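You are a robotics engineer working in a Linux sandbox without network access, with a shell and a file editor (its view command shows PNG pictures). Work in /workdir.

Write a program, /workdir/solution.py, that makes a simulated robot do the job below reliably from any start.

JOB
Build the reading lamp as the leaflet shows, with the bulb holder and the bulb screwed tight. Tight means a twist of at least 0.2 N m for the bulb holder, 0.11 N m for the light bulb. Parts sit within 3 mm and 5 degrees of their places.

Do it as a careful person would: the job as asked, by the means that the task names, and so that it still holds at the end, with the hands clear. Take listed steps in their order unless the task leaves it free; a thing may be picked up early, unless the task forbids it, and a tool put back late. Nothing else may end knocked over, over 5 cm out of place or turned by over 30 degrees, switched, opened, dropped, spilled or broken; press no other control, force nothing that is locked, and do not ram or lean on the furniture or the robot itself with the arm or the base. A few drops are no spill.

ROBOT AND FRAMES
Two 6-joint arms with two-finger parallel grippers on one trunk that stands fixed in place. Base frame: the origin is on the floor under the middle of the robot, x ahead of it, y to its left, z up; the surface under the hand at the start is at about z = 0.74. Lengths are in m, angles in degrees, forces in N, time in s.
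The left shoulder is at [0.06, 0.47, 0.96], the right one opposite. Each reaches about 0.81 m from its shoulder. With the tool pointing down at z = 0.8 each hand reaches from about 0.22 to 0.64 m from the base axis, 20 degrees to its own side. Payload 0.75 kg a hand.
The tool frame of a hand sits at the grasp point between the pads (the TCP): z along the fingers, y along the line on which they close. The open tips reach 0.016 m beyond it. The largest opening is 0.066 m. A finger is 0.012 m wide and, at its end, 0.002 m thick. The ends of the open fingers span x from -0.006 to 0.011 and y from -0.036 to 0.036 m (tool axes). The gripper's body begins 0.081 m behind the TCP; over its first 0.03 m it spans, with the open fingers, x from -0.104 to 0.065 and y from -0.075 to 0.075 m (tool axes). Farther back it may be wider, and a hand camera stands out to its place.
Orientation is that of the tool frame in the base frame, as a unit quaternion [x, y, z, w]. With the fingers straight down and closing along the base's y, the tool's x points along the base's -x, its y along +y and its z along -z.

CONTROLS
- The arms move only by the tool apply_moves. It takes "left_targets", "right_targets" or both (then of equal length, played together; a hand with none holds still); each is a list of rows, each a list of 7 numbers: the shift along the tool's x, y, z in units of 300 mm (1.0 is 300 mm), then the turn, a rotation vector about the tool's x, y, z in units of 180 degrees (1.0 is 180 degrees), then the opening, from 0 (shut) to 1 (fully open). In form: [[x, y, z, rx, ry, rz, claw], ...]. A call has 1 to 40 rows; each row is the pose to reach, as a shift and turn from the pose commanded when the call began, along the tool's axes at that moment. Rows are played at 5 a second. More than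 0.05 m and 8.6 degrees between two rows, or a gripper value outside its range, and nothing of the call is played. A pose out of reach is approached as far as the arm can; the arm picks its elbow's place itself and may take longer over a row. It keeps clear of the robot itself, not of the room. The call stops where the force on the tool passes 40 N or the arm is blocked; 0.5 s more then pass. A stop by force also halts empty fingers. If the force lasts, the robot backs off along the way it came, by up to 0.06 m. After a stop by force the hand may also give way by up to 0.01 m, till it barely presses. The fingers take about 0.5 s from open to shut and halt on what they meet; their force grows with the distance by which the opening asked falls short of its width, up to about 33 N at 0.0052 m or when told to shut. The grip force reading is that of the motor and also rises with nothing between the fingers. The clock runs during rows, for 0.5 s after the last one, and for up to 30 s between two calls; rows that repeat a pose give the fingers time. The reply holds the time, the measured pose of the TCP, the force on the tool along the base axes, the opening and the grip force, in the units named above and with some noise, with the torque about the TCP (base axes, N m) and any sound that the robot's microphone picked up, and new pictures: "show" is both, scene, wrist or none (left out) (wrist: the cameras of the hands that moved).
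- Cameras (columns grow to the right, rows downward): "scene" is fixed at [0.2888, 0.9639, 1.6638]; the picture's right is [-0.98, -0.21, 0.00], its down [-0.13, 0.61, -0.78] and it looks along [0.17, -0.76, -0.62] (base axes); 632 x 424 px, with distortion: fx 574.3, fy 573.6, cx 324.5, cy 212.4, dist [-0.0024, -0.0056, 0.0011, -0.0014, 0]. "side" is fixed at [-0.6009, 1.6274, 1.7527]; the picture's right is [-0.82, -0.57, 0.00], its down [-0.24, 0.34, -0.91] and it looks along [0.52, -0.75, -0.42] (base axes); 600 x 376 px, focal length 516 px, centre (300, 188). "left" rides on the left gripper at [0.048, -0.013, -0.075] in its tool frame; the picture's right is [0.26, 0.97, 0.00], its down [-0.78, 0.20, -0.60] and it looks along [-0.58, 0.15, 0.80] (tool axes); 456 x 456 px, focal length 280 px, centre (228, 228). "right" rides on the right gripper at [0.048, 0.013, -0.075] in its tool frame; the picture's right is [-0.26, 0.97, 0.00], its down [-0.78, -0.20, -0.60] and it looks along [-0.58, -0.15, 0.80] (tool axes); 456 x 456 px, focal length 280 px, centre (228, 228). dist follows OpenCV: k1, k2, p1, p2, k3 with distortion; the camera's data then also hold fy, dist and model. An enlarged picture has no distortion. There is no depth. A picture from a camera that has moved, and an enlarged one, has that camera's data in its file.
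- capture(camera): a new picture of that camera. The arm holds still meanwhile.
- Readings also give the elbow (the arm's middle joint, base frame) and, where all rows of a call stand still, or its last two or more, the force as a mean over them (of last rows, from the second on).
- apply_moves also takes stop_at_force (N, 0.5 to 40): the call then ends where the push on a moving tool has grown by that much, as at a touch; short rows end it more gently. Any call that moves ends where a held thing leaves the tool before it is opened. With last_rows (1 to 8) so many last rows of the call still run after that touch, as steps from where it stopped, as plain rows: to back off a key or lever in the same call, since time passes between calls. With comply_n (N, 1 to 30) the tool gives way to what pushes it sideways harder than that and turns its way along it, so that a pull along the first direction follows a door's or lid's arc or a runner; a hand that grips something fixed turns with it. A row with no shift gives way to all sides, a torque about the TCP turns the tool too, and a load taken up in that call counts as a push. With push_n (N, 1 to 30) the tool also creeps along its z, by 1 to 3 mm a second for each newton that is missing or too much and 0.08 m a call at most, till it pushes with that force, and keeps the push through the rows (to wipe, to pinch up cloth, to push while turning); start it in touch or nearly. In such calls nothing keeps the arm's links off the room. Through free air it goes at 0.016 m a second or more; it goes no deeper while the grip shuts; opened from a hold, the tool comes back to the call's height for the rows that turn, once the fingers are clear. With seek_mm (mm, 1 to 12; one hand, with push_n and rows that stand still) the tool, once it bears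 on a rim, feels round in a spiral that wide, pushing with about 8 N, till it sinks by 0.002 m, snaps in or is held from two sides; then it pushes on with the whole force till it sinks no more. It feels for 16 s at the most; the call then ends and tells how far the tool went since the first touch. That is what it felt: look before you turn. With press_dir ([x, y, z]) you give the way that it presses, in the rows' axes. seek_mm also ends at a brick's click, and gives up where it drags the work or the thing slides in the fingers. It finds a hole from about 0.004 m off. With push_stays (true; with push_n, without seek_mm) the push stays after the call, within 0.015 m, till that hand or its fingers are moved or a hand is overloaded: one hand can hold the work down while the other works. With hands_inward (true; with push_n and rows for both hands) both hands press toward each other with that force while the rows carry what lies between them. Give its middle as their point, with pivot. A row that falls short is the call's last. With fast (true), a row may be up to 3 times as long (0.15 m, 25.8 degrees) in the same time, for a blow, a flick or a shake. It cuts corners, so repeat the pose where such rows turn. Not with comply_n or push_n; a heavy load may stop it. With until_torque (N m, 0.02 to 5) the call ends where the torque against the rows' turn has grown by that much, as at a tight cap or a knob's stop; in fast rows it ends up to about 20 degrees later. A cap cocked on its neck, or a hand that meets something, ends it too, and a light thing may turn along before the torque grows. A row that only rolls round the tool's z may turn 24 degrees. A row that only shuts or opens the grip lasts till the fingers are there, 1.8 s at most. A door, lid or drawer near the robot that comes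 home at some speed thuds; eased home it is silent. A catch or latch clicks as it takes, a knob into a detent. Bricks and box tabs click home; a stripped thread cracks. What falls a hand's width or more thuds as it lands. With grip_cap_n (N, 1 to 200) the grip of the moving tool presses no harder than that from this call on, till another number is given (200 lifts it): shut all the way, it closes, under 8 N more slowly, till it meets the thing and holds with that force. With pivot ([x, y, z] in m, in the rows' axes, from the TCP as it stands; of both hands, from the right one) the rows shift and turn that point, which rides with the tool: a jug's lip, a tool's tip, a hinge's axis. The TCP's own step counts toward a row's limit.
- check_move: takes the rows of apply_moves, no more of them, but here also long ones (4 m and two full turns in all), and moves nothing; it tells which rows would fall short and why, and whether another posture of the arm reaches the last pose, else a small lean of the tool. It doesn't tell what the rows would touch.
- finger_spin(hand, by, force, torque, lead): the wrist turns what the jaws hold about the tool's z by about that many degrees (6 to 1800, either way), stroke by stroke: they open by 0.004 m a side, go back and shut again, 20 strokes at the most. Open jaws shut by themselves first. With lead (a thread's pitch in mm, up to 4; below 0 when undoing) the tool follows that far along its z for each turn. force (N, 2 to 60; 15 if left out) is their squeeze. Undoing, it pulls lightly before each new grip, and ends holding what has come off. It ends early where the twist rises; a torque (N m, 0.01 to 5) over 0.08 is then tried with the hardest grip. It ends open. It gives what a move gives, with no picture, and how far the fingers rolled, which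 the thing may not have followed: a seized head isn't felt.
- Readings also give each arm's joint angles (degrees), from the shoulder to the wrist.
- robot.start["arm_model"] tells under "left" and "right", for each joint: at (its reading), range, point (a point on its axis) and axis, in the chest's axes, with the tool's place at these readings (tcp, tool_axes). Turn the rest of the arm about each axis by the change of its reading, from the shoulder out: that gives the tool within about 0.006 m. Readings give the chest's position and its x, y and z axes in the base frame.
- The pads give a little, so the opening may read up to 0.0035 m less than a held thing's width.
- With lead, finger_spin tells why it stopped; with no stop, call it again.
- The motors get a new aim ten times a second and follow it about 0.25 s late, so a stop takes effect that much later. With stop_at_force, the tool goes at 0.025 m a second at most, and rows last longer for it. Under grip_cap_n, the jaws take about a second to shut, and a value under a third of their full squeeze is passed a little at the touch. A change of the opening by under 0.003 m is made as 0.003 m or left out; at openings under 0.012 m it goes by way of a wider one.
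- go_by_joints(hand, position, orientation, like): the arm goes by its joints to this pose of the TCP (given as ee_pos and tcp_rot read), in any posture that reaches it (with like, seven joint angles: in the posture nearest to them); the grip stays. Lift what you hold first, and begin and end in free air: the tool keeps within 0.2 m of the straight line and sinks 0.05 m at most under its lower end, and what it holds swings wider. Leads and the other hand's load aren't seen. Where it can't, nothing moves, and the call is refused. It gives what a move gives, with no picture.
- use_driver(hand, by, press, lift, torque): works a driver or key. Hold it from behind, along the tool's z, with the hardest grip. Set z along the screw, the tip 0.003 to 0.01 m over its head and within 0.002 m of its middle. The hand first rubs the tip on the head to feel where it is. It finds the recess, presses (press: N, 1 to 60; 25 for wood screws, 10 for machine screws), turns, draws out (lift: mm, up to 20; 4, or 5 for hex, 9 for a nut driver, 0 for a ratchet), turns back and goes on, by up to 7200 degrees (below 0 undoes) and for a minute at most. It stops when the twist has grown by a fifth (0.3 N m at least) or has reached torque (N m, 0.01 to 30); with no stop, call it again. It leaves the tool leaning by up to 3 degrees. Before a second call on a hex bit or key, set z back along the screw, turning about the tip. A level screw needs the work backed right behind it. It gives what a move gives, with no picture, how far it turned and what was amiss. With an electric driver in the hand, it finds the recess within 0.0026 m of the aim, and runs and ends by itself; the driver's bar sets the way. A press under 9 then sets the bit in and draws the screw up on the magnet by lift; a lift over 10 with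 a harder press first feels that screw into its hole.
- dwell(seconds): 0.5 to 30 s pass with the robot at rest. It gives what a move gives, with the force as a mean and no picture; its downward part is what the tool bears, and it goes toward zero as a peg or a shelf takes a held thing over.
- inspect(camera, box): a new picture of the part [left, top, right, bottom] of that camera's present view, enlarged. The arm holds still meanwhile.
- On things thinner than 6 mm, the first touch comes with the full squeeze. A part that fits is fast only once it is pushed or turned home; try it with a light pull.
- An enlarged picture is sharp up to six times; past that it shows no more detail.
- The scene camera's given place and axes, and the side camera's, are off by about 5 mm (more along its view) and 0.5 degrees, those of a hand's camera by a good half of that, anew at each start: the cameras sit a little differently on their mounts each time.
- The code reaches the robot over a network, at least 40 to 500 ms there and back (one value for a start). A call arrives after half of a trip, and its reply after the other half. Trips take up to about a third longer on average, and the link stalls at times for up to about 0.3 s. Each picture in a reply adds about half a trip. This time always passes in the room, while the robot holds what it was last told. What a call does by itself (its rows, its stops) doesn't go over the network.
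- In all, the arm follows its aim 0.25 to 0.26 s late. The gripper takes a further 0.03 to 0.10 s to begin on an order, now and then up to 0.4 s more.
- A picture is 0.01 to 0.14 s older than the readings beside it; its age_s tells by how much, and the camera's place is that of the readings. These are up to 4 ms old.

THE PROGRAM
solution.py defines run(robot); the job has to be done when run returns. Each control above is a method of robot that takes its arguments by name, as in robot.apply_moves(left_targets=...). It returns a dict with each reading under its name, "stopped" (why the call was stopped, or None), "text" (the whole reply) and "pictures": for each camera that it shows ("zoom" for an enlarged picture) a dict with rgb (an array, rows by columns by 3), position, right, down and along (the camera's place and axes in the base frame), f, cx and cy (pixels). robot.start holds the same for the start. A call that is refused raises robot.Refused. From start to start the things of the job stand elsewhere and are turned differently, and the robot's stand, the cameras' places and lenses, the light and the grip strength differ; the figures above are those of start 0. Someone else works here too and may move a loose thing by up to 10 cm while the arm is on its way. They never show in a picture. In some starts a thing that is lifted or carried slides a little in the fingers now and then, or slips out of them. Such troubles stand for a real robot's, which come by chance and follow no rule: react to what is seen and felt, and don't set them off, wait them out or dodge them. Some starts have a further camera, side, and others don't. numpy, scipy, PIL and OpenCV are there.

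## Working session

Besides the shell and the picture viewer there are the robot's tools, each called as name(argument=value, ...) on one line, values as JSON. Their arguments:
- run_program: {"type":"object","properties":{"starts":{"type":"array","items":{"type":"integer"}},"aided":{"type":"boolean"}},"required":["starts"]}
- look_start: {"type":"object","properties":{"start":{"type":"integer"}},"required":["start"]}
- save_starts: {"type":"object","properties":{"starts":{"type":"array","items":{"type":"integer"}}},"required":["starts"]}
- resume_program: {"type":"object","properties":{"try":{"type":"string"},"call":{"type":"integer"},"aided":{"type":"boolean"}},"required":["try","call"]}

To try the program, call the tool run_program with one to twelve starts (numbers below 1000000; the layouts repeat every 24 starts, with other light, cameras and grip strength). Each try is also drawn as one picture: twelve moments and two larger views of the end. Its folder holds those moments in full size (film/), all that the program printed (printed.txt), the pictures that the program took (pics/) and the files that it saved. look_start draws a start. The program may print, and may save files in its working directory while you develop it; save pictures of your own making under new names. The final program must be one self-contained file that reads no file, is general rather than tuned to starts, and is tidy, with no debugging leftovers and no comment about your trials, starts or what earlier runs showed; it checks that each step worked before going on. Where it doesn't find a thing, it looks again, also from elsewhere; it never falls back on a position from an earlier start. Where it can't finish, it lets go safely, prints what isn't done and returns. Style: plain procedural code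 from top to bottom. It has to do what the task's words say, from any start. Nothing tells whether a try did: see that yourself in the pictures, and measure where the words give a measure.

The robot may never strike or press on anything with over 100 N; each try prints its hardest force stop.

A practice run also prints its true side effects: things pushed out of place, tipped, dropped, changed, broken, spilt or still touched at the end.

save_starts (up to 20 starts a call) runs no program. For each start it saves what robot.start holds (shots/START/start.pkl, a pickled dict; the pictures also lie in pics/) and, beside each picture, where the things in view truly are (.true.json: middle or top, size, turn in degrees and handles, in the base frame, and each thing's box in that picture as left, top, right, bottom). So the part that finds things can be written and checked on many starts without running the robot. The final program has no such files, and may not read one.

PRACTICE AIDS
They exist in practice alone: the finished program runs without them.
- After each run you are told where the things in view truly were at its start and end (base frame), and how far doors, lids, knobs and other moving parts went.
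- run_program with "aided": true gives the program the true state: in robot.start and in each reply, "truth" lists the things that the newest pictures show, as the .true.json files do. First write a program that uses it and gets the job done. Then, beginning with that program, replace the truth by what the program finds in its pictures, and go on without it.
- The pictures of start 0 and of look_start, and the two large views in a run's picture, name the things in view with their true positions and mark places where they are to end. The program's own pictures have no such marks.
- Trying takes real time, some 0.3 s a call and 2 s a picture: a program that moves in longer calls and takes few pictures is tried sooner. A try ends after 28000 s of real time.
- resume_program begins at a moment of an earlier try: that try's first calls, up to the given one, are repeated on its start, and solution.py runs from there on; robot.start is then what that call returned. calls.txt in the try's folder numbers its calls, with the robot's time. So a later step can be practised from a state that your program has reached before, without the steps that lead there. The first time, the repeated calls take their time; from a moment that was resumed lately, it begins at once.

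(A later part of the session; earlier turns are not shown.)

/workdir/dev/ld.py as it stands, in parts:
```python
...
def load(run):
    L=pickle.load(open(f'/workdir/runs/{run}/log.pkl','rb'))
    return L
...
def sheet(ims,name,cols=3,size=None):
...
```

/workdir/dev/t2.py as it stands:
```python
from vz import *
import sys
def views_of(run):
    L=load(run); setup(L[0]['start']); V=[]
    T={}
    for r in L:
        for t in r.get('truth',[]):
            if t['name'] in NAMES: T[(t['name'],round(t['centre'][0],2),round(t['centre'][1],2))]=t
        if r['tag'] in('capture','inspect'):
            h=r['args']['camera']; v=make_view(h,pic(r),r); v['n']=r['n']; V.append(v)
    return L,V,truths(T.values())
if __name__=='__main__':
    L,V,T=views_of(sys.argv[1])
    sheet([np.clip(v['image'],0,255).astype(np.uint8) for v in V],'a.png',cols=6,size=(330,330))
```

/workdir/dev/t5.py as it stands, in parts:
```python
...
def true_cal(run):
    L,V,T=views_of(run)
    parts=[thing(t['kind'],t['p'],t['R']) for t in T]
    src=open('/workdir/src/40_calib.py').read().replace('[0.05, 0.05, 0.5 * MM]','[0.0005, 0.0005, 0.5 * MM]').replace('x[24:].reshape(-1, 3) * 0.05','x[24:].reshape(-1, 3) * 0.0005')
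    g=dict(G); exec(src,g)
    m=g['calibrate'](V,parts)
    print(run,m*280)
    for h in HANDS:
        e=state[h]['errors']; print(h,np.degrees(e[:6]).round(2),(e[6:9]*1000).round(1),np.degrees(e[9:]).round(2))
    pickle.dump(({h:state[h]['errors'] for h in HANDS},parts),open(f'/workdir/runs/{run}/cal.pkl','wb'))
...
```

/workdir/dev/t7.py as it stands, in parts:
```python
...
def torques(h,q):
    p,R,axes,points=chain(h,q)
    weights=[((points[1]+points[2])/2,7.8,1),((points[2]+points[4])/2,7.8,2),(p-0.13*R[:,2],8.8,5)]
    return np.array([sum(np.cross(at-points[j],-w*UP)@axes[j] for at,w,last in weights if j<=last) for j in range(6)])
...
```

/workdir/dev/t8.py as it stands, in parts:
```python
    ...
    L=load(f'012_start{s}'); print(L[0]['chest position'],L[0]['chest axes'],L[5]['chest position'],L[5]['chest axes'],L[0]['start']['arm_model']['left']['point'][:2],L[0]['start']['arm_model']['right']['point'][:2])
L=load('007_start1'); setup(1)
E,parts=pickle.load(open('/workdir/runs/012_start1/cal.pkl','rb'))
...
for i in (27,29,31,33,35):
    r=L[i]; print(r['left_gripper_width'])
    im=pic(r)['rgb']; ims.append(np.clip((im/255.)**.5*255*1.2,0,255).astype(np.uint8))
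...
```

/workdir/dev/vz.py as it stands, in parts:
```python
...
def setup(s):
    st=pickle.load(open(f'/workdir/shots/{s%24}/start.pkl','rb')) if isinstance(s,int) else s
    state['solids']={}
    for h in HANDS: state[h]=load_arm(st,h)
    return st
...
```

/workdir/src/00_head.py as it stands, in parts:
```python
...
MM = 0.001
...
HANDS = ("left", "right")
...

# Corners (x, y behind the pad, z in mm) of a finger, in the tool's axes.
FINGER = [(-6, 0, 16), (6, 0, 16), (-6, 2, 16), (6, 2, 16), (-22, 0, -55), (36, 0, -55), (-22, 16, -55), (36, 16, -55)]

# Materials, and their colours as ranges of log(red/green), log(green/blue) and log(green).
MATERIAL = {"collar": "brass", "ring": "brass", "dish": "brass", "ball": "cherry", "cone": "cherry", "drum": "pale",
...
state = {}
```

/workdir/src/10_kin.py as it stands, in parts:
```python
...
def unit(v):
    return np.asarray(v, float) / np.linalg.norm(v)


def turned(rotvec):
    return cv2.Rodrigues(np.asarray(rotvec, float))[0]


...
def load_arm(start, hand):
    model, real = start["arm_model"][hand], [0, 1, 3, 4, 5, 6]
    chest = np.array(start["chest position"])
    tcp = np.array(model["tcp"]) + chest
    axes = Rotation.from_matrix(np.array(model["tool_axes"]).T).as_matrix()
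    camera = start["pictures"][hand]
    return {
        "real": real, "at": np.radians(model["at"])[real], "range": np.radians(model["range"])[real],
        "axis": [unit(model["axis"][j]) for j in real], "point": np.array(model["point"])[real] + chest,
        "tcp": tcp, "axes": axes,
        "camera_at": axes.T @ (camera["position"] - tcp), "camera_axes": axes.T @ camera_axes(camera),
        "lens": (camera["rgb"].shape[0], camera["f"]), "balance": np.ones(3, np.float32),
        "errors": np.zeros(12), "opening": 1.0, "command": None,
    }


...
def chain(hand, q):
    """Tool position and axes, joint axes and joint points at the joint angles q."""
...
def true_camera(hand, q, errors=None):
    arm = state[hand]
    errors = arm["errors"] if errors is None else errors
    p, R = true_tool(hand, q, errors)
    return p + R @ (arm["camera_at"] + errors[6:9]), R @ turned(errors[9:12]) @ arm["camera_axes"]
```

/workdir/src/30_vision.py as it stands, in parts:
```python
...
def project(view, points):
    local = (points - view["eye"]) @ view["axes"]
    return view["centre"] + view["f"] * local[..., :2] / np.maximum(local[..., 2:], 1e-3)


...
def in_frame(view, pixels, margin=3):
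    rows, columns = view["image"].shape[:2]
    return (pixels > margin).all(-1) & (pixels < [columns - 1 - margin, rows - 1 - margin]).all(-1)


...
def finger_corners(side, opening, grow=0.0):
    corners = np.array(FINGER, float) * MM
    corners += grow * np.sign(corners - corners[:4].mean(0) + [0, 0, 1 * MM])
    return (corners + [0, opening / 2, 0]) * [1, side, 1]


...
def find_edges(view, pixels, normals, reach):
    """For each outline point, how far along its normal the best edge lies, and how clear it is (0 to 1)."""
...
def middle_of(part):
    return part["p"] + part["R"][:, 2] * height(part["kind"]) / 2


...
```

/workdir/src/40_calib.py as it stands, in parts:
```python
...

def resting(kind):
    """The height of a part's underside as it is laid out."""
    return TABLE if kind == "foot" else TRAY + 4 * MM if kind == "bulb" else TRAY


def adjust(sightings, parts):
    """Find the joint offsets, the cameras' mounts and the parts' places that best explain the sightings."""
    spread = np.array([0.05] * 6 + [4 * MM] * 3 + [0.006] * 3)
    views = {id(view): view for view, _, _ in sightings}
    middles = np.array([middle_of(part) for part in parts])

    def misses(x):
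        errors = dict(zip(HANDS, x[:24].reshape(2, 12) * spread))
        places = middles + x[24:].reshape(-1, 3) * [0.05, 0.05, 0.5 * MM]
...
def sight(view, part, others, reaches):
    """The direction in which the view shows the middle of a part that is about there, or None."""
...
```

View /workdir/dev/a.png

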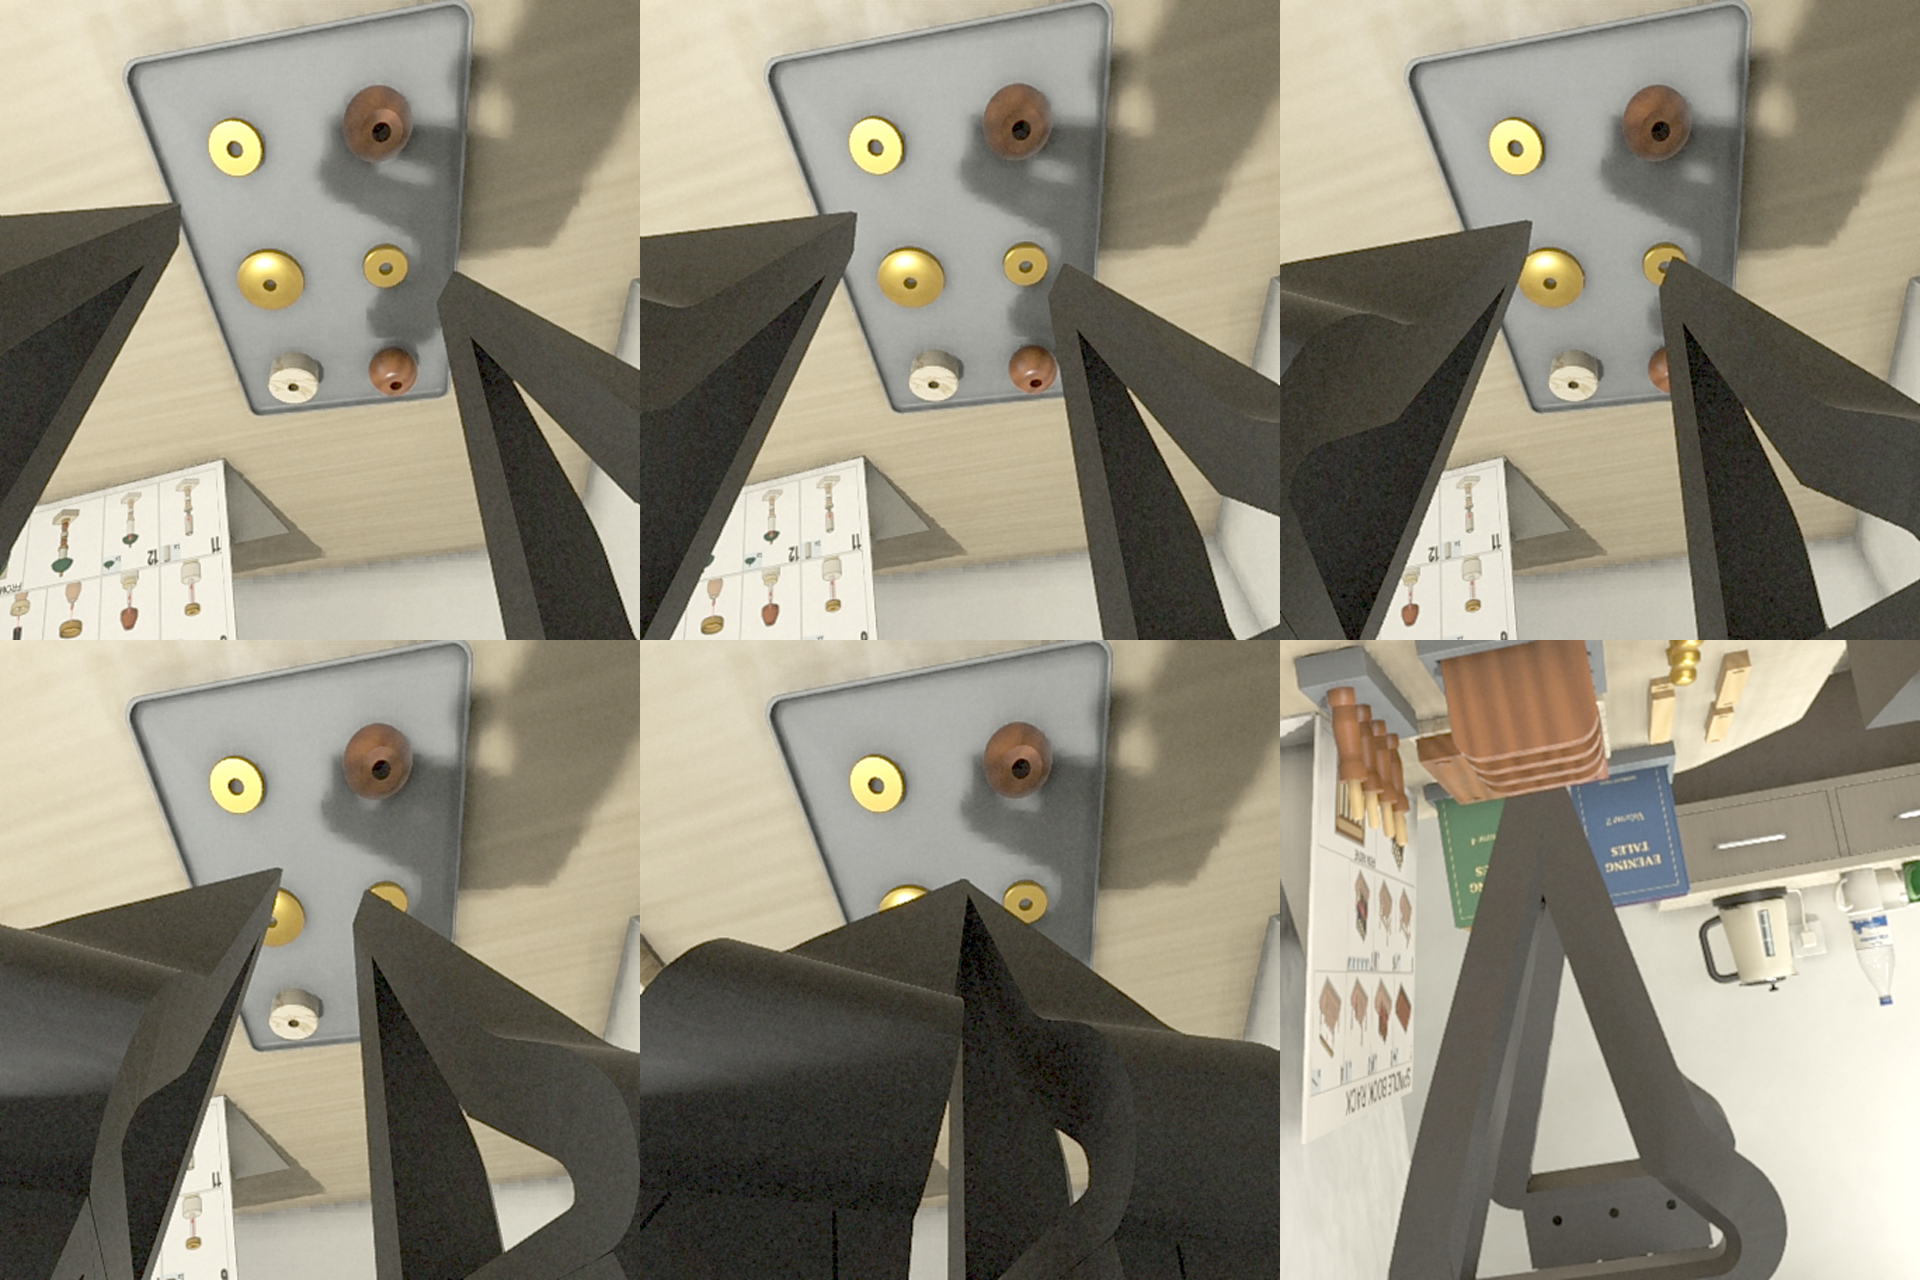

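```bash
cd /workdir/dev; cat > t9.py <<'E'
# finger model fit
from t2 import *
from scipy.sparse import lil_matrix
pics=[]  # (group, hand, image view, opening)
def fview(h,rgb,f,cx,cy,arm): return dict(hand=h,f=f,centre=np.array([cx,cy])-.5,image=cv2.GaussianBlur(np.asarray(rgb,np.float32),(0,0),.8),at=arm['camera_at'].copy(),ax=arm['camera_axes'].copy())
groups={}
for s in range(24):
    st=setup(s)
    for h in HANDS:
        p=st['pictures'][h]; pics.append(((s,h),fview(h,p['rgb'],p['f'],p['cx'],p['cy'],state[h]),st[h+'_gripper_width']))
L=load('007_start1'); setup(1)
for i in (27,29,31,33):
    p=pic(L[i]); pics.append(((1,'left'),fview('left',p['rgb'],p['f'],p['cx'],p['cy'],state['left']),L[i]['left_gripper_width']))
keys=sorted({k for k,_,_ in pics}); 
print('f',np.array([v['f'] for _,v,_ in pics[:48]]).round(0)); print('at',np.array([v['at'] for _,v,_ in pics[:6]])*1000)
def model(m,w):
    x0,x1,zt,t0,s0,s1,sy,dy=m; P=[];Tn=[]
    for side in (1,-1):
        for a,b,n in (((x0-s0*2,0,zt-2),(x0-s0*36,0,zt-36),24),((x0+1.5,0,zt),(x1-1.5,0,zt),10),((x1+s1*2,t0+sy*2,zt-2),(x1+s1*22,t0+sy*22,zt-22),24)):
            a,b=np.array(a),np.array(b); pts=a+(b-a)*np.linspace(0,1,n)[:,None]
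            P.append((pts*MM+[0,w/2+dy*MM,0])*[1,side,1]); Tn.append(np.tile(unit(b-a)*[1,side,1],(n,1)))
    return np.vstack(P),np.vstack(Tn)
def cam(v,e): v['eye']=v['at']+e[:3]*MM; v['axes']=turned(e[3:]*1e-3)@v['ax']
m=np.array([-4,8,16,2,.3,.3,.25,0.]); Es={k:np.zeros(6) for k in keys}
# coarse init by grid search of mount
def score(v,w,e):
    cam(v,e); P,Tn=model(m,w); u=project(v,P); al=project(v,P+1e-4*Tn)-u; n=al[:,::-1]*[1,-1]/np.linalg.norm(al,axis=1)[:,None]
    return u,n
for it,reach in enumerate((22,16,10,6,4,2.5,2,2)):
    obs=[]
    for k,v,w in pics:
        u,n=score(v,w,Es[k]); 
        g={'image':np.log(v['image'].mean(2,keepdims=True)+8)*60}
        o,c=find_edges(g,u,n,reach); obs.append((k,v,w,u+o[:,None]*n,n,np.sqrt(np.minimum(c*3,1))*in_frame(v,u)))
    def res(x):
        out=[]
        for k,v,w,u,n,c in obs:
            i=keys.index(k); cam(v,x[8+6*i:14+6*i]); out.append(((project(v,model(x[:8],w)[0])-u)*n).sum(1)*c/max(reach/5,.4))
        return np.r_[np.concatenate(out),(x[8:].reshape(-1,6)/[3,3,5,4,4,4]).ravel()*.5,x[7]*2]
    x=np.r_[m,np.concatenate([Es[k] for k in keys])]; N=len(res(x)); sp=lil_matrix((N,len(x)),dtype=int); sp[:,:8]=1; r0=0
    for k,v,w,u,n,c in obs: i=keys.index(k); sp[r0:r0+len(u),8+6*i:14+6*i]=1; r0+=len(u)
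    for j in range(len(x)-8): sp[r0+j,8+j]=1
    r=least_squares(res,x,jac_sparsity=sp,loss='soft_l1',max_nfev=8,x_scale=np.r_[1,1,1,1,.05,.05,.05,1,np.ones(len(x)-8)])
    m=r.x[:8]; Es={k:r.x[8+6*i:14+6*i] for i,k in enumerate(keys)}
    print(reach,m.round(3),np.median(np.abs(r.fun[:r0]))*max(reach/5,.4))
A=np.array([Es[k] for k in keys]); print(A.mean(0),A.std(0))
for s in (0,1,2,3,5,8):
    for h in HANDS: print(s,h,Es[(s,h)].round(1))
ims=[]
for k,v,w in pics[:8]+pics[-4:]:
    u,n=score(v,w,Es[k]); im=cv2.resize(np.clip((v['image']/255.)**.5*300,0,255).astype(np.uint8),None,fx=2,fy=2)
    for a in u: cv2.circle(im,tuple(int(x) for x in ((a+.5)*2-.5)*16),14,(255,0,255),-1,cv2.LINE_AA,4)
    ims.append(im[200:700])
sheet(ims,'a.png',cols=3,size=(660,362))
E
time python3 t9.py
```

```text
f [280. 280. 280. 280. 280. 280. 280. 280. 280. 280. 280. 280. 280. 280. 280. 280. 280. 280. 280. 280. 280. 280. 280. 280. 280. 280. 280. 280. 280. 280. 280. 280. 280. 280. 280. 280. 280. 280. 280.
 280. 280. 280. 280. 280. 280. 280. 280. 280.]
at [[ 48.4749 -13.2004 -74.5388]
 [ 48.009   11.3349 -73.6885]
 [ 48.6581 -13.2516 -74.7042]
 [ 48.2558  11.226  -74.1502]
 [ 47.9112 -12.9556 -74.6338]
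 [ 47.0515  13.0755 -74.0461]]
22 [-2.146  7.717 19.002 -0.607  0.162  0.232  0.357  0.929] 0.5772905722811537
16 [-2.886  7.956 20.168 -2.054  0.167  0.235  0.334  1.113] 0.31163160336959506
10 [-3.023  7.904 20.278 -2.291  0.166  0.238  0.336  1.162] 0.24694321160617266
6 [-3.065  7.542 20.177 -1.045  0.166  0.248  0.304  1.124] 0.18472148769325966
4 [-3.117  7.269 20.131 -0.054  0.165  0.253  0.278  1.113] 0.14300375879406377
2.5 [-3.097  7.222 19.943  0.481  0.165  0.256  0.257  1.068] 0.11112076103354718
2 [-3.094  7.225 19.907  0.535  0.165  0.252  0.265  1.053] 0.10017973852581773
2 [-3.109  7.204 19.923  0.571  0.165  0.252  0.265  1.06 ] 0.09996016281204319
[ 0.0241 -0.2886 -0.0629  0.1296 -0.1797  0.0843] [ 2.2052  3.6467  3.5035 28.3981  5.788  11.2767]
0 left [ 2.5  2.7 -4.8 34.4  3.8 11.9]
0 right [  1.7  -1.2   0.5 -33.2   3.9 -12.4]
1 left [-2.8  4.5  5.7 23.1  8.3 14.3]
1 right [ -1.9  -3.1   0.7 -26.4  -1.8  -1.8]
2 left [ 1.2  3.1 -4.8 31.5  5.5 11.8]
2 right [ -0.   -5.6   3.  -22.6  -1.9  -6.8]
3 left [-2.9  1.9  0.2 33.1  0.7  4.3]
3 right [ -0.1  -2.3  -4.  -37.    3.1 -17.9]
5 left [ 3.   0.5 -5.5 39.9  5.8 23.3]
5 right [ -2.5  -5.3   4.  -25.   -6.1 -12.7]
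8 left [ 1.3  3.5  0.4 29.7 -4.9  9.5]
8 right [  5.1  -0.3  -8.5 -38.7   7.8 -13.9]
real	0m10.888s
user	0m10.919s
sys	0m0.168s
```

View /workdir/dev/a.png

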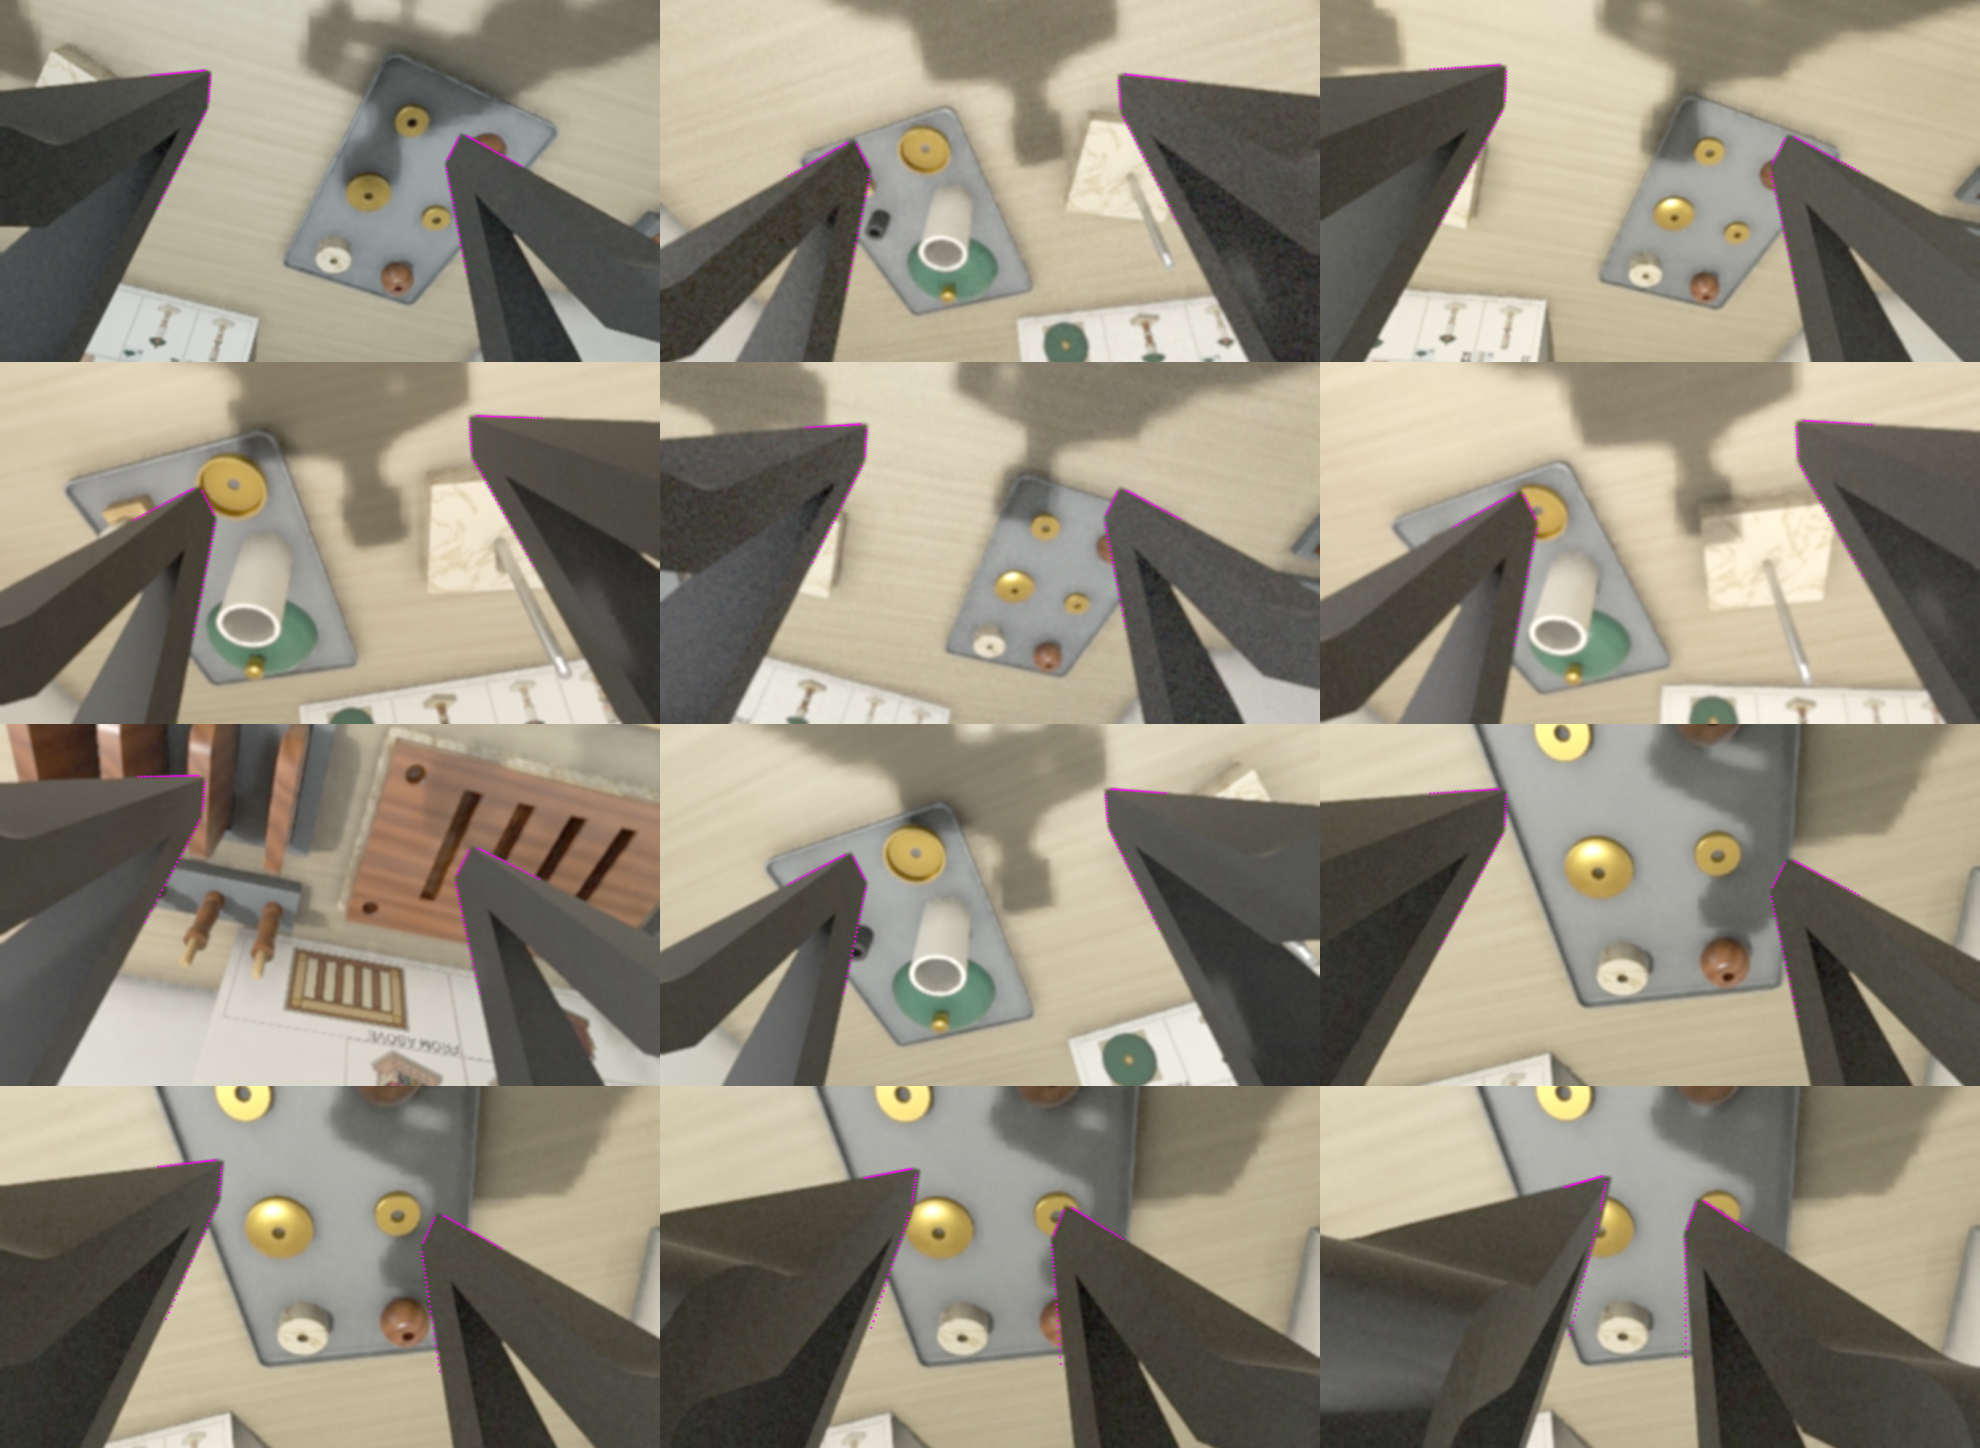

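```bash
cd /workdir/dev; python3 - <<'E'
s=open('t9.py').read()
s=s.replace("x0,x1,zt,t0,s0,s1,sy,dy=m","x0,x1,zt,t0,s0,s1,sy,dy,si=m").replace("((x0-s0*2,0,zt-2),(x0-s0*36,0,zt-36),24)","((x0-s0*2,si*2,zt-2),(x0-s0*36,si*36,zt-36),24)")
s=s.replace("m=np.array([-4,8,16,2,.3,.3,.25,0.])","m=np.array([-4,8,16,1,.2,.25,.25,0.,.05])")
s=s.replace("x[8+6*i:14+6*i]","x[9+6*i:15+6*i]").replace("x[:8]","x[:9]").replace("x[8:]","x[9:]").replace("sp[:,:8]","sp[:,:9]").replace("8+6*i:14+6*i","9+6*i:15+6*i").replace("len(x)-8","len(x)-9").replace("sp[r0+j,8+j]","sp[r0+j,9+j]").replace(".05,1,np.ones",".05,1,.05,np.ones").replace("x[7]*2]","x[7]*.1]").replace("max_nfev=8","max_nfev=15")
open('t9.py','w').write(s)
E
python3 t9.py
```

```text
f [280. 280. 280. 280. 280. 280. 280. 280. 280. 280. 280. 280. 280. 280. 280. 280. 280. 280. 280. 280. 280. 280. 280. 280. 280. 280. 280. 280. 280. 280. 280. 280. 280. 280. 280. 280. 280. 280. 280.
 280. 280. 280. 280. 280. 280. 280. 280. 280.]
at [[ 48.4749 -13.2004 -74.5388]
 [ 48.009   11.3349 -73.6885]
 [ 48.6581 -13.2516 -74.7042]
 [ 48.2558  11.226  -74.1502]
 [ 47.9112 -12.9556 -74.6338]
 [ 47.0515  13.0755 -74.0461]]
22 [-1.689  8.668 16.882  0.17   0.321  0.201  0.418  0.113  0.082] 0.2545786819706644
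16 [-1.466  8.051 17.149  1.926  0.339  0.208  0.418  0.107  0.09 ] 0.1525379879917356
10 [-1.345  8.111 16.82   2.239  0.346  0.207  0.421  0.053  0.093] 0.11907515911012789
6 [-1.348  8.195 16.72   2.056  0.35   0.203  0.432  0.074  0.094] 0.11159924953784398
4 [-1.336  8.264 16.582  1.969  0.353  0.203  0.435  0.065  0.096] 0.0963817171578218
2.5 [-1.309  8.337 16.475  1.852  0.356  0.2    0.442  0.051  0.098] 0.09423846249329854
2 [-1.293  8.345 16.436  1.871  0.358  0.2    0.443  0.042  0.098] 0.09287352975063247
2 [-1.289  8.349 16.423  1.873  0.358  0.2    0.444  0.038  0.098] 0.09153650307792938
[ 0.0298 -0.4238 -0.0481 -0.9161 -0.1053 -0.4019] [2.4278 1.8254 3.2873 5.209  3.0209 3.6184]
0 left [ 2.7 -1.5 -4.3 -1.3 -0.2 -2.6]
0 right [ 2.1  2.6  0.9  1.5 -1.3  1.9]
1 left [-2.2  1.8  5.9 -3.8  2.5  3.9]
1 right [-2.1 -0.2  0.3  0.4  1.3  8.1]
2 left [ 1.3 -0.7 -4.6 -1.6  4.3 -1.1]
2 right [-0.  -3.1  2.6  1.2 -0.2  1.6]
3 left [-3.  -1.4  0.3  1.7  0.  -5.1]
3 right [-0.2  2.  -3.6  0.5  3.  -3. ]
5 left [ 3.1 -4.1 -4.9 -0.2  2.6  7.4]
5 right [-2.8 -2.5  3.6  2.  -1.4 -2.8]
8 left [ 1.4 -0.1  0.6 -2.6 -6.9 -3.9]
8 right [ 5.4  4.4 -7.7  0.7  1.9  2.1]
```

```bash
cd /workdir; python3 - <<'E'
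s=open('src/00_head.py').read()
a=s.index('# Corners (x, y behind'); b=s.index('# Materials')
s=s[:a]+'''# A finger in the tool's axes (x, y behind the pad's tip, z in mm): its corners, and the edges that its camera sees.
FINGER = [(-1.3, 0, 16.4), (8.4, 0, 16.4), (-1.3, 1.9, 16.4), (8.4, 1.9, 16.4),
          (-26.4, 6.9, -53.6), (22.4, 6.9, -53.6), (-26.4, 33, -53.6), (22.4, 33, -53.6)]
FINGER_EDGES = [(0, 4, 0.03, 0.5), (0, 1, 0.15, 0.85), (3, 7, 0.03, 0.3)]  # corners, and the stretch between them

'''+s[b:]
open('src/00_head.py','w').write(s)
s=open('src/40_calib.py').read()
s=s.replace('def adjust(','''def measure_mount(hand, views):
    """The camera's mounting error as told by the open fingers' edges, and its information matrix."""
    arm = state[hand]
    grey = np.median([view["image"].mean(2, keepdims=True) for view in views], 0)
    view = {"f": views[0]["f"], "centre": views[0]["centre"], "image": 60 * np.log(grey + 8)}
    points, ahead = [], []
    for side in (1, -1):
        corners = finger_corners(side, views[0]["opening"])
        for a, b, first, last in FINGER_EDGES:
            for line, lead in ((points, 0), (ahead, 0.01)):
                line.extend(corners[a] + (corners[b] - corners[a]) * (np.linspace(first, last, 16)[:, None] + lead))

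    def pixels_at(mount, line=points):
        return project({**view, "eye": arm["camera_at"] + mount[:3], "axes": turned(mount[3:]) @ arm["camera_axes"]}, np.array(line))

    mount = np.zeros(6)
    for reach in (24, 16, 10, 6, 3, 2, 2):
        pixels = pixels_at(mount)
        normals = (pixels_at(mount, ahead) - pixels)[:, ::-1] * [1, -1]
        normals /= np.linalg.norm(normals, axis=1)[:, None]
        miss, clear = find_edges(view, pixels, normals, reach)
        J = np.stack([((pixels_at(mount + 1e-6 * e) - pixels) * normals).sum(1) / 1e-6 for e in np.eye(6)], 1)
        w = (clear > 0.02) / (1 + (2 * miss / reach) ** 2) / max(reach / 2, 1.5) ** 2
        information = (J.T * w) @ J + np.diag(MOUNT_SPREAD ** -2)
        mount += np.linalg.solve(information, (J.T * w) @ miss - mount / MOUNT_SPREAD ** 2)
    return mount, information


def adjust(''')
s=s.replace('def resting(','MOUNT_SPREAD = np.array([3 * MM, 3 * MM, 4 * MM, 0.005, 0.005, 0.005])\n\n\ndef resting(')
open('src/40_calib.py','w').write(s)
E
cd dev; cat > t10.py <<'E'
from t2 import *
from t7 import torques
def study(run,h,extra,mt):
    S,T,A=pickle.load(open(f'/workdir/runs/{run}/sight.pkl','rb')); state[h]=A[h]
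    S=[s for s in S if s[0]==h]; Q={s[1]:s[2] for s in S}; TQ={k:torques(h,q) for k,q in Q.items()}
    M=np.array([middle_of(t) for t in T]); q0=np.mean(list(Q.values()),0); Lm=np.linalg.cholesky(mt[1]).T
    on=lambda k:(k in extra or 1e-9)
    sp=np.r_[[.05]*6,[4e-3]*3,[.006]*3, np.array([1e-9,.005,.01,.03,.03,1e-9])*on('comp'), [.02*on('scale')]*6,[.01*on('f')],[1e-9,1e-9,.004*on('base')],[.01*on('tilt')]*2,[.02*on('back')]*6,[.003*on('len')]*3, [.05,.05,3e-4]*len(M)]
    def res(x):
        y=x*sp; out=[];C={}
        for k,q in Q.items():
            e=y[:12].copy(); e[:6]+=y[12:18]*TQ[k]+y[18:24]*(q-q0)+y[30:36]*np.tanh(TQ[k]/.02)
            eye,ax=true_camera(h,q,e); Rb=turned([y[28],y[29],0]); c=state[h]['point'][0]
            p,R,axs,pts=chain(h,q+e[:6]); eye=eye+y[36]*unit(pts[2]-pts[1])+y[37]*unit(pts[4]-pts[2])+y[38]*R[:,2]
            C[k]=c+Rb@(eye-c)+y[25:28],Rb@ax
        P=M+y[39:].reshape(-1,3)
        for _,k,q,i,ray in S:
            l=(P[i]-C[k][0])@C[k][1]; out.append((l[:2]/l[2]*(1+y[24])-ray)/.001)
        return np.r_[np.ravel(out),x[:6],x[12:],Lm@(y[6:12]-mt[0])]
    r=least_squares(res,np.zeros(len(sp)),loss='soft_l1',f_scale=2,max_nfev=12)
    m=np.linalg.norm(r.fun[:2*len(S)].reshape(-1,2),axis=1)*.28; y=r.x*sp
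    txt={'comp':np.degrees(y[12:18]).round(2),'scale':y[18:24].round(4),'f':y[24].round(4),'base':(y[25:28]*1e3).round(1),'tilt':np.degrees(y[28:30]).round(2),'back':np.degrees(y[30:36]).round(2),'len':(y[36:39]*1e3).round(1)}
    print(run,h,extra,'cost %.0f med %.2f'%(r.cost,np.median(m)),np.degrees(y[:6]).round(1),(y[6:9]*1e3).round(1),*[txt[e] for e in extra])
for run in sys.argv[1:]:
    L,V,T=views_of(run)
    for h in HANDS:
        mt=measure_mount(h,[v for v in V if v['hand']==h]); print(run,h,(mt[0]*1e3).round(1),np.sqrt(np.diag(np.linalg.inv(mt[1])))*1e3)
        for extra in ([],['comp'],['scale'],['base'],['tilt'],['back'],['len']): study(run,h,extra,mt)
        print()
E
python3 t10.py 012_start0 012_start5 > o1.txt & python3 t10.py 012_start8 012_start1; wait; cat o1.txt
```

```text
012_start8 left [ 0.9  0.2  0.5  0.8 -1.  -2.8] [0.3489 0.4682 0.3412 3.7743 4.4941 2.887 ]
012_start8 left [] cost 181 med 0.84 [-0.9 -0.5  0.1  3.9 -0.3  1.5] [ 1.2 -0.6  0.5]
012_start8 left ['comp'] cost 196 med 0.88 [-0.9 -0.5  0.1  3.9 -0.3  1.2] [ 1.2 -0.3  0.4] [-0.    0.    0.   -0.06 -0.02 -0.  ]
012_start8 left ['scale'] cost 286 med 1.26 [-0.9 -0.  -0.2  3.7 -0.   0.1] [0.6 0.2 0.2] [ 0.0001  0.0002 -0.0015 -0.0004  0.0018  0.0004]
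012_start8 left ['base'] cost 182 med 0.84 [-0.9 -0.5  0.1  3.9 -0.3  1.5] [ 1.2 -0.6  0.5] [-0.  -0.   0.2]
012_start8 left ['tilt'] cost 181 med 0.83 [-0.9 -0.4  0.1  3.9 -0.3  1.5] [ 1.2 -0.5  0.5] [-0.05 -0.01]
012_start8 left ['back'] cost 199 med 0.96 [-1.1 -0.3 -0.1  4.5 -0.2  0.8] [0.7 0.9 0.2] [-0.   -0.04 -0.02  0.04  0.02 -0.  ]
012_start8 left ['len'] cost 184 med 0.84 [-0.9 -0.5  0.1  3.9 -0.3  1.4] [ 1.2 -0.5  0.5] [ 0.  -0.2 -0.1]

012_start8 right [ 5.5  4.2 -7.5 -0.8  0.6  0.9] [0.3869 0.5004 0.3781 3.8346 4.5494 2.9743]
012_start8 right [] cost 1053 med 1.64 [-0.3 -0.3  0.4  1.8  2.1  0.3] [1.4 1.1 0.3]
012_start8 right ['comp'] cost 452 med 1.02 [-0.6 -0.7  0.1  2.3  3.1  0.8] [3.1 2.4 0.6] [ 0.   -0.    0.05 -0.38  0.06  0.  ]
012_start8 right ['scale'] cost 530 med 1.10 [-0.4 -0.5  0.4  2.   2.3  0.8] [ 2.5  2.3 -0.1] [-0.0045 -0.0011 -0.0014  0.0018 -0.0017 -0.0001]
012_start8 right ['base'] cost 1052 med 1.64 [-0.3 -0.3  0.4  1.8  2.1  0.3] [1.4 1.1 0.3] [0.  0.  0.2]
012_start8 right ['tilt'] cost 1050 med 1.62 [-0.3 -0.3  0.4  1.8  2.1  0.3] [1.4 1.1 0.3] [ 0.   -0.04]
012_start8 right ['back'] cost 1592 med 3.13 [-0.2 -0.2  0.4  1.4  1.6  0.3] [0.9 0.7 0.2] [ 0.   -0.03  0.07 -0.24  0.08 -0.  ]
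012_start8 right ['len'] cost 1046 med 1.60 [-0.3 -0.3  0.4  1.8  2.1  0.3] [1.4 1.1 0.3] [ 0.  -0.2  0.2]

012_start1 left [-2.2  1.8  6.4 -2.3  0.2  3.5] [0.3141 0.4343 0.3046 3.6911 4.3984 2.7574]
012_start1 left [] cost 80 med 0.33 [-0.   0.3 -0.3 -0.1  0.6 -0.6] [-1.   1.8  2.3]
012_start1 left ['comp'] cost 49 med 0.24 [-0.   0.2 -0.3 -0.1  0.5 -0.4] [-1.7  1.7  3.8] [ 0.    0.01  0.05 -0.2  -0.42 -0.  ]
012_start1 left ['scale'] cost 80 med 0.31 [-0.   0.5 -0.1 -0.1  0.4 -0.7] [-1.3  1.9  1.8] [-0.0055  0.0006 -0.0013  0.0018  0.0033  0.0007]
012_start1 left ['base'] cost 80 med 0.33 [-0.   0.3 -0.3 -0.1  0.6 -0.6] [-1.   1.8  2.3] [ 0.   0.  -0.3]
012_start1 left ['tilt'] cost 80 med 0.32 [-0.   0.4 -0.3 -0.1  0.6 -0.6] [-1.   1.8  2.3] [-0.02  0.01]
012_start1 left ['back'] cost 81 med 0.32 [-0.   0.2 -0.2 -0.1  0.6 -0.7] [-1.   1.8  2.3] [ 0.    0.04 -0.03  0.01 -0.07  0.  ]
012_start1 left ['len'] cost 76 med 0.31 [-0.   0.3 -0.3 -0.1  0.6 -0.6] [-1.1  1.8  2. ] [-0.2 -0.3  0.9]

012_start1 right [-2.  -0.4  0.5 -1.7 -0.1  7.1] [0.3418 0.4538 0.3164 3.7578 4.4574 2.7372]
012_start1 right [] cost 70 med 0.33 [ 0.4 -0.6  0.4 -1.6  0.2 -0.8] [-2.1  0.2  0.2]
012_start1 right ['comp'] cost 62 med 0.34 [ 0.4 -0.8  0.7 -1.6  0.2 -0.8] [-2.2  0.2  0.4] [-0.    0.04 -0.09 -0.09  0.21  0.  ]
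012_start1 right ['scale'] cost 68 med 0.29 [ 0.4 -0.3  0.2 -1.6  0.2 -0.8] [-2.  -1.   0.3] [-0.0022  0.0022 -0.0008  0.0008 -0.0012  0.0001]
012_start1 right ['base'] cost 63 med 0.32 [ 0.4 -0.3  0.4 -1.6  0.1 -0.7] [-2.2  0.   0.2] [ 0.  -0.   2.2]
012_start1 right ['tilt'] cost 56 med 0.30 [ 0.4 -0.1  0.3 -1.5  0.1 -0.7] [-2.3 -0.2  0.3] [-0.21 -0.42]
012_start1 right ['back'] cost 67 med 0.34 [ 0.4 -0.4  0.3 -1.6  0.1 -0.7] [-2.1  0.3  0.3] [ 0.   -0.07  0.05 -0.14 -0.03  0.02]
012_start1 right ['len'] cost 63 med 0.31 [ 0.4 -0.4  0.3 -1.5  0.1 -0.7] [-2.2  0.   0.3] [-0.3 -1.5 -0.2]

012_start0 left [ 2.7 -1.3 -4.1  0.2  0.3 -1.9] [0.375  0.4897 0.363  3.816  4.5301 2.9274]
012_start0 left [] cost 75 med 0.40 [-0.2  0.5 -0.7  1.7 -1.2  0.3] [ 1.3 -0.9  0.1]
012_start0 left ['comp'] cost 84 med 0.37 [-0.2  0.3 -0.5  1.7 -1.1  0.4] [ 1.  -0.9 -0.1] [ 0.    0.04 -0.04  0.18 -0.12  0.  ]
012_start0 left ['scale'] cost 116 med 0.43 [-0.2  0.4 -0.2  1.6 -1.1  0.1] [ 0.6 -0.6  0.1] [ 0.0016  0.0016 -0.0025 -0.0022  0.0015  0.0009]
012_start0 left ['base'] cost 76 med 0.41 [-0.2  0.5 -0.7  1.7 -1.2  0.3] [ 1.3 -0.9  0.1] [ 0.   0.  -0.1]
012_start0 left ['tilt'] cost 75 med 0.41 [-0.2  0.4 -0.7  1.7 -1.2  0.3] [ 1.3 -0.9  0.1] [0.01 0.04]
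012_start0 left ['back'] cost 122 med 0.57 [-0.2  0.4 -0.4  1.6 -0.8  0.1] [ 0.9 -0.7  0.1] [ 0.    0.06 -0.07  0.17 -0.2   0.  ]
012_start0 left ['len'] cost 78 med 0.44 [-0.2  0.5 -0.7  1.7 -1.2  0.3] [ 1.3 -0.9  0.1] [-0.2 -0.1  0.1]

012_start0 right [ 2.   2.4  0.7 -0.5  0.7  1.1] [0.3453 0.4656 0.3393 3.7571 4.4894 2.9123]
012_start0 right [] cost 415 med 0.65 [-0.  -0.3  0.   0.3  2.   1.6] [ 2.  -0.1  0.6]
012_start0 right ['comp'] cost 86 med 0.42 [-0.  -0.1 -0.   0.3  1.9  3. ] [1.8 2.9 1.1] [-0.   -0.02  0.   -0.06 -0.11 -0.  ]
012_start0 right ['scale'] cost 143 med 0.45 [-0.  -0.2  0.1  0.3  1.8  2.8] [1.7 1.  0.7] [-0.0024 -0.0013 -0.0011  0.0017  0.0002 -0.    ]
012_start0 right ['base'] cost 378 med 0.64 [-0.1 -0.3  0.1  0.3  1.9  1.4] [ 1.9 -0.2  0.5] [ 0.  -0.   0.2]
012_start0 right ['tilt'] cost 379 med 0.64 [-0.1 -0.3  0.1  0.3  1.9  1.4] [ 1.9 -0.2  0.5] [ 0.01 -0.03]
012_start0 right ['back'] cost 162 med 0.53 [-0.1 -0.3 -0.   0.4  2.   2.6] [2.  0.6 0.7] [ 0.   -0.04 -0.01  0.1   0.04 -0.  ]
012_start0 right ['len'] cost 387 med 0.68 [-0.1 -0.3  0.1  0.3  1.9  1.4] [ 1.9 -0.2  0.5] [ 0.  -0.2  0.2]

012_start5 left [ 3.2 -4.4 -4.9 -0.5  0.7  4.7] [0.3855 0.4933 0.3877 3.8773 4.5567 2.9568]
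012_start5 left [] cost 66 med 0.25 [ 0.  -0.5  0.4  0.6 -1.7  2.1] [ 2.4 -5.  -1.7]
012_start5 left ['comp'] cost 82 med 0.29 [-0.  -0.3  0.1  0.6 -1.4  0.9] [ 1.7 -3.6 -0.3] [-0.    0.01  0.01  0.16 -0.05  0.  ]
012_start5 left ['scale'] cost 82 med 0.30 [ 0.  -0.2  0.1  0.6 -1.4  0.9] [ 1.8 -3.6 -0.2] [-0.0004  0.0022 -0.0002 -0.0027 -0.001  -0.0001]
012_start5 left ['base'] cost 66 med 0.25 [ 0.  -0.5  0.4  0.6 -1.7  2.1] [ 2.4 -5.  -1.6] [ 0.  -0.   0.4]
012_start5 left ['tilt'] cost 66 med 0.25 [ 0.  -0.5  0.4  0.6 -1.7  2.1] [ 2.4 -5.  -1.7] [-0.04  0.01]
012_start5 left ['back'] cost 154 med 0.46 [-0.   0.1 -0.2  0.6 -1.1  0.1] [ 1.2 -2.6  0.2] [ 0.    0.02 -0.03  0.04 -0.1  -0.  ]
012_start5 left ['len'] cost 68 med 0.24 [ 0.  -0.4  0.3  0.6 -1.6  2.1] [ 2.5 -5.  -1.5] [ 0.4 -0.2 -0.7]

012_start5 right [-2.8 -2.3  3.7  2.4 -0.9 -1.2] [0.3232 0.4365 0.305  3.7188 4.4015 2.6738]
012_start5 right [] cost 266 med 0.86 [-1.2 -0.4  0.4  4.9  1.2  0.4] [-2.  -1.2 -0.1]
012_start5 right ['comp'] cost 221 med 0.53 [-1.1 -0.4  0.2  4.7  0.8  0.7] [-1.2 -0.9 -0.2] [ 0.   -0.05  0.03 -0.07  0.21  0.  ]
012_start5 right ['scale'] cost 198 med 0.49 [-1.2 -0.6  0.1  4.8  1.   0.6] [-1.5 -1.  -0.1] [-0.0007 -0.0015  0.002   0.0015 -0.0009 -0.0004]
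012_start5 right ['base'] cost 268 med 0.86 [-1.2 -0.4  0.4  4.9  1.2  0.5] [-2.1 -1.2 -0.1] [ 0.  -0.   0.2]
012_start5 right ['tilt'] cost 269 med 0.87 [-1.2 -0.4  0.4  4.9  1.2  0.4] [-2.1 -1.2 -0. ] [-0.   -0.03]
012_start5 right ['back'] cost 210 med 0.57 [-1.1 -0.5  0.2  4.7  0.9  0.7] [-1.4 -1.  -0.3] [ 0.   -0.08  0.04 -0.04  0.06 -0.  ]
012_start5 right ['len'] cost 240 med 0.66 [-1.2 -0.5  0.3  4.8  1.   0.8] [-1.7 -1.  -0.2] [ 0.1  0.  -0.1]
```

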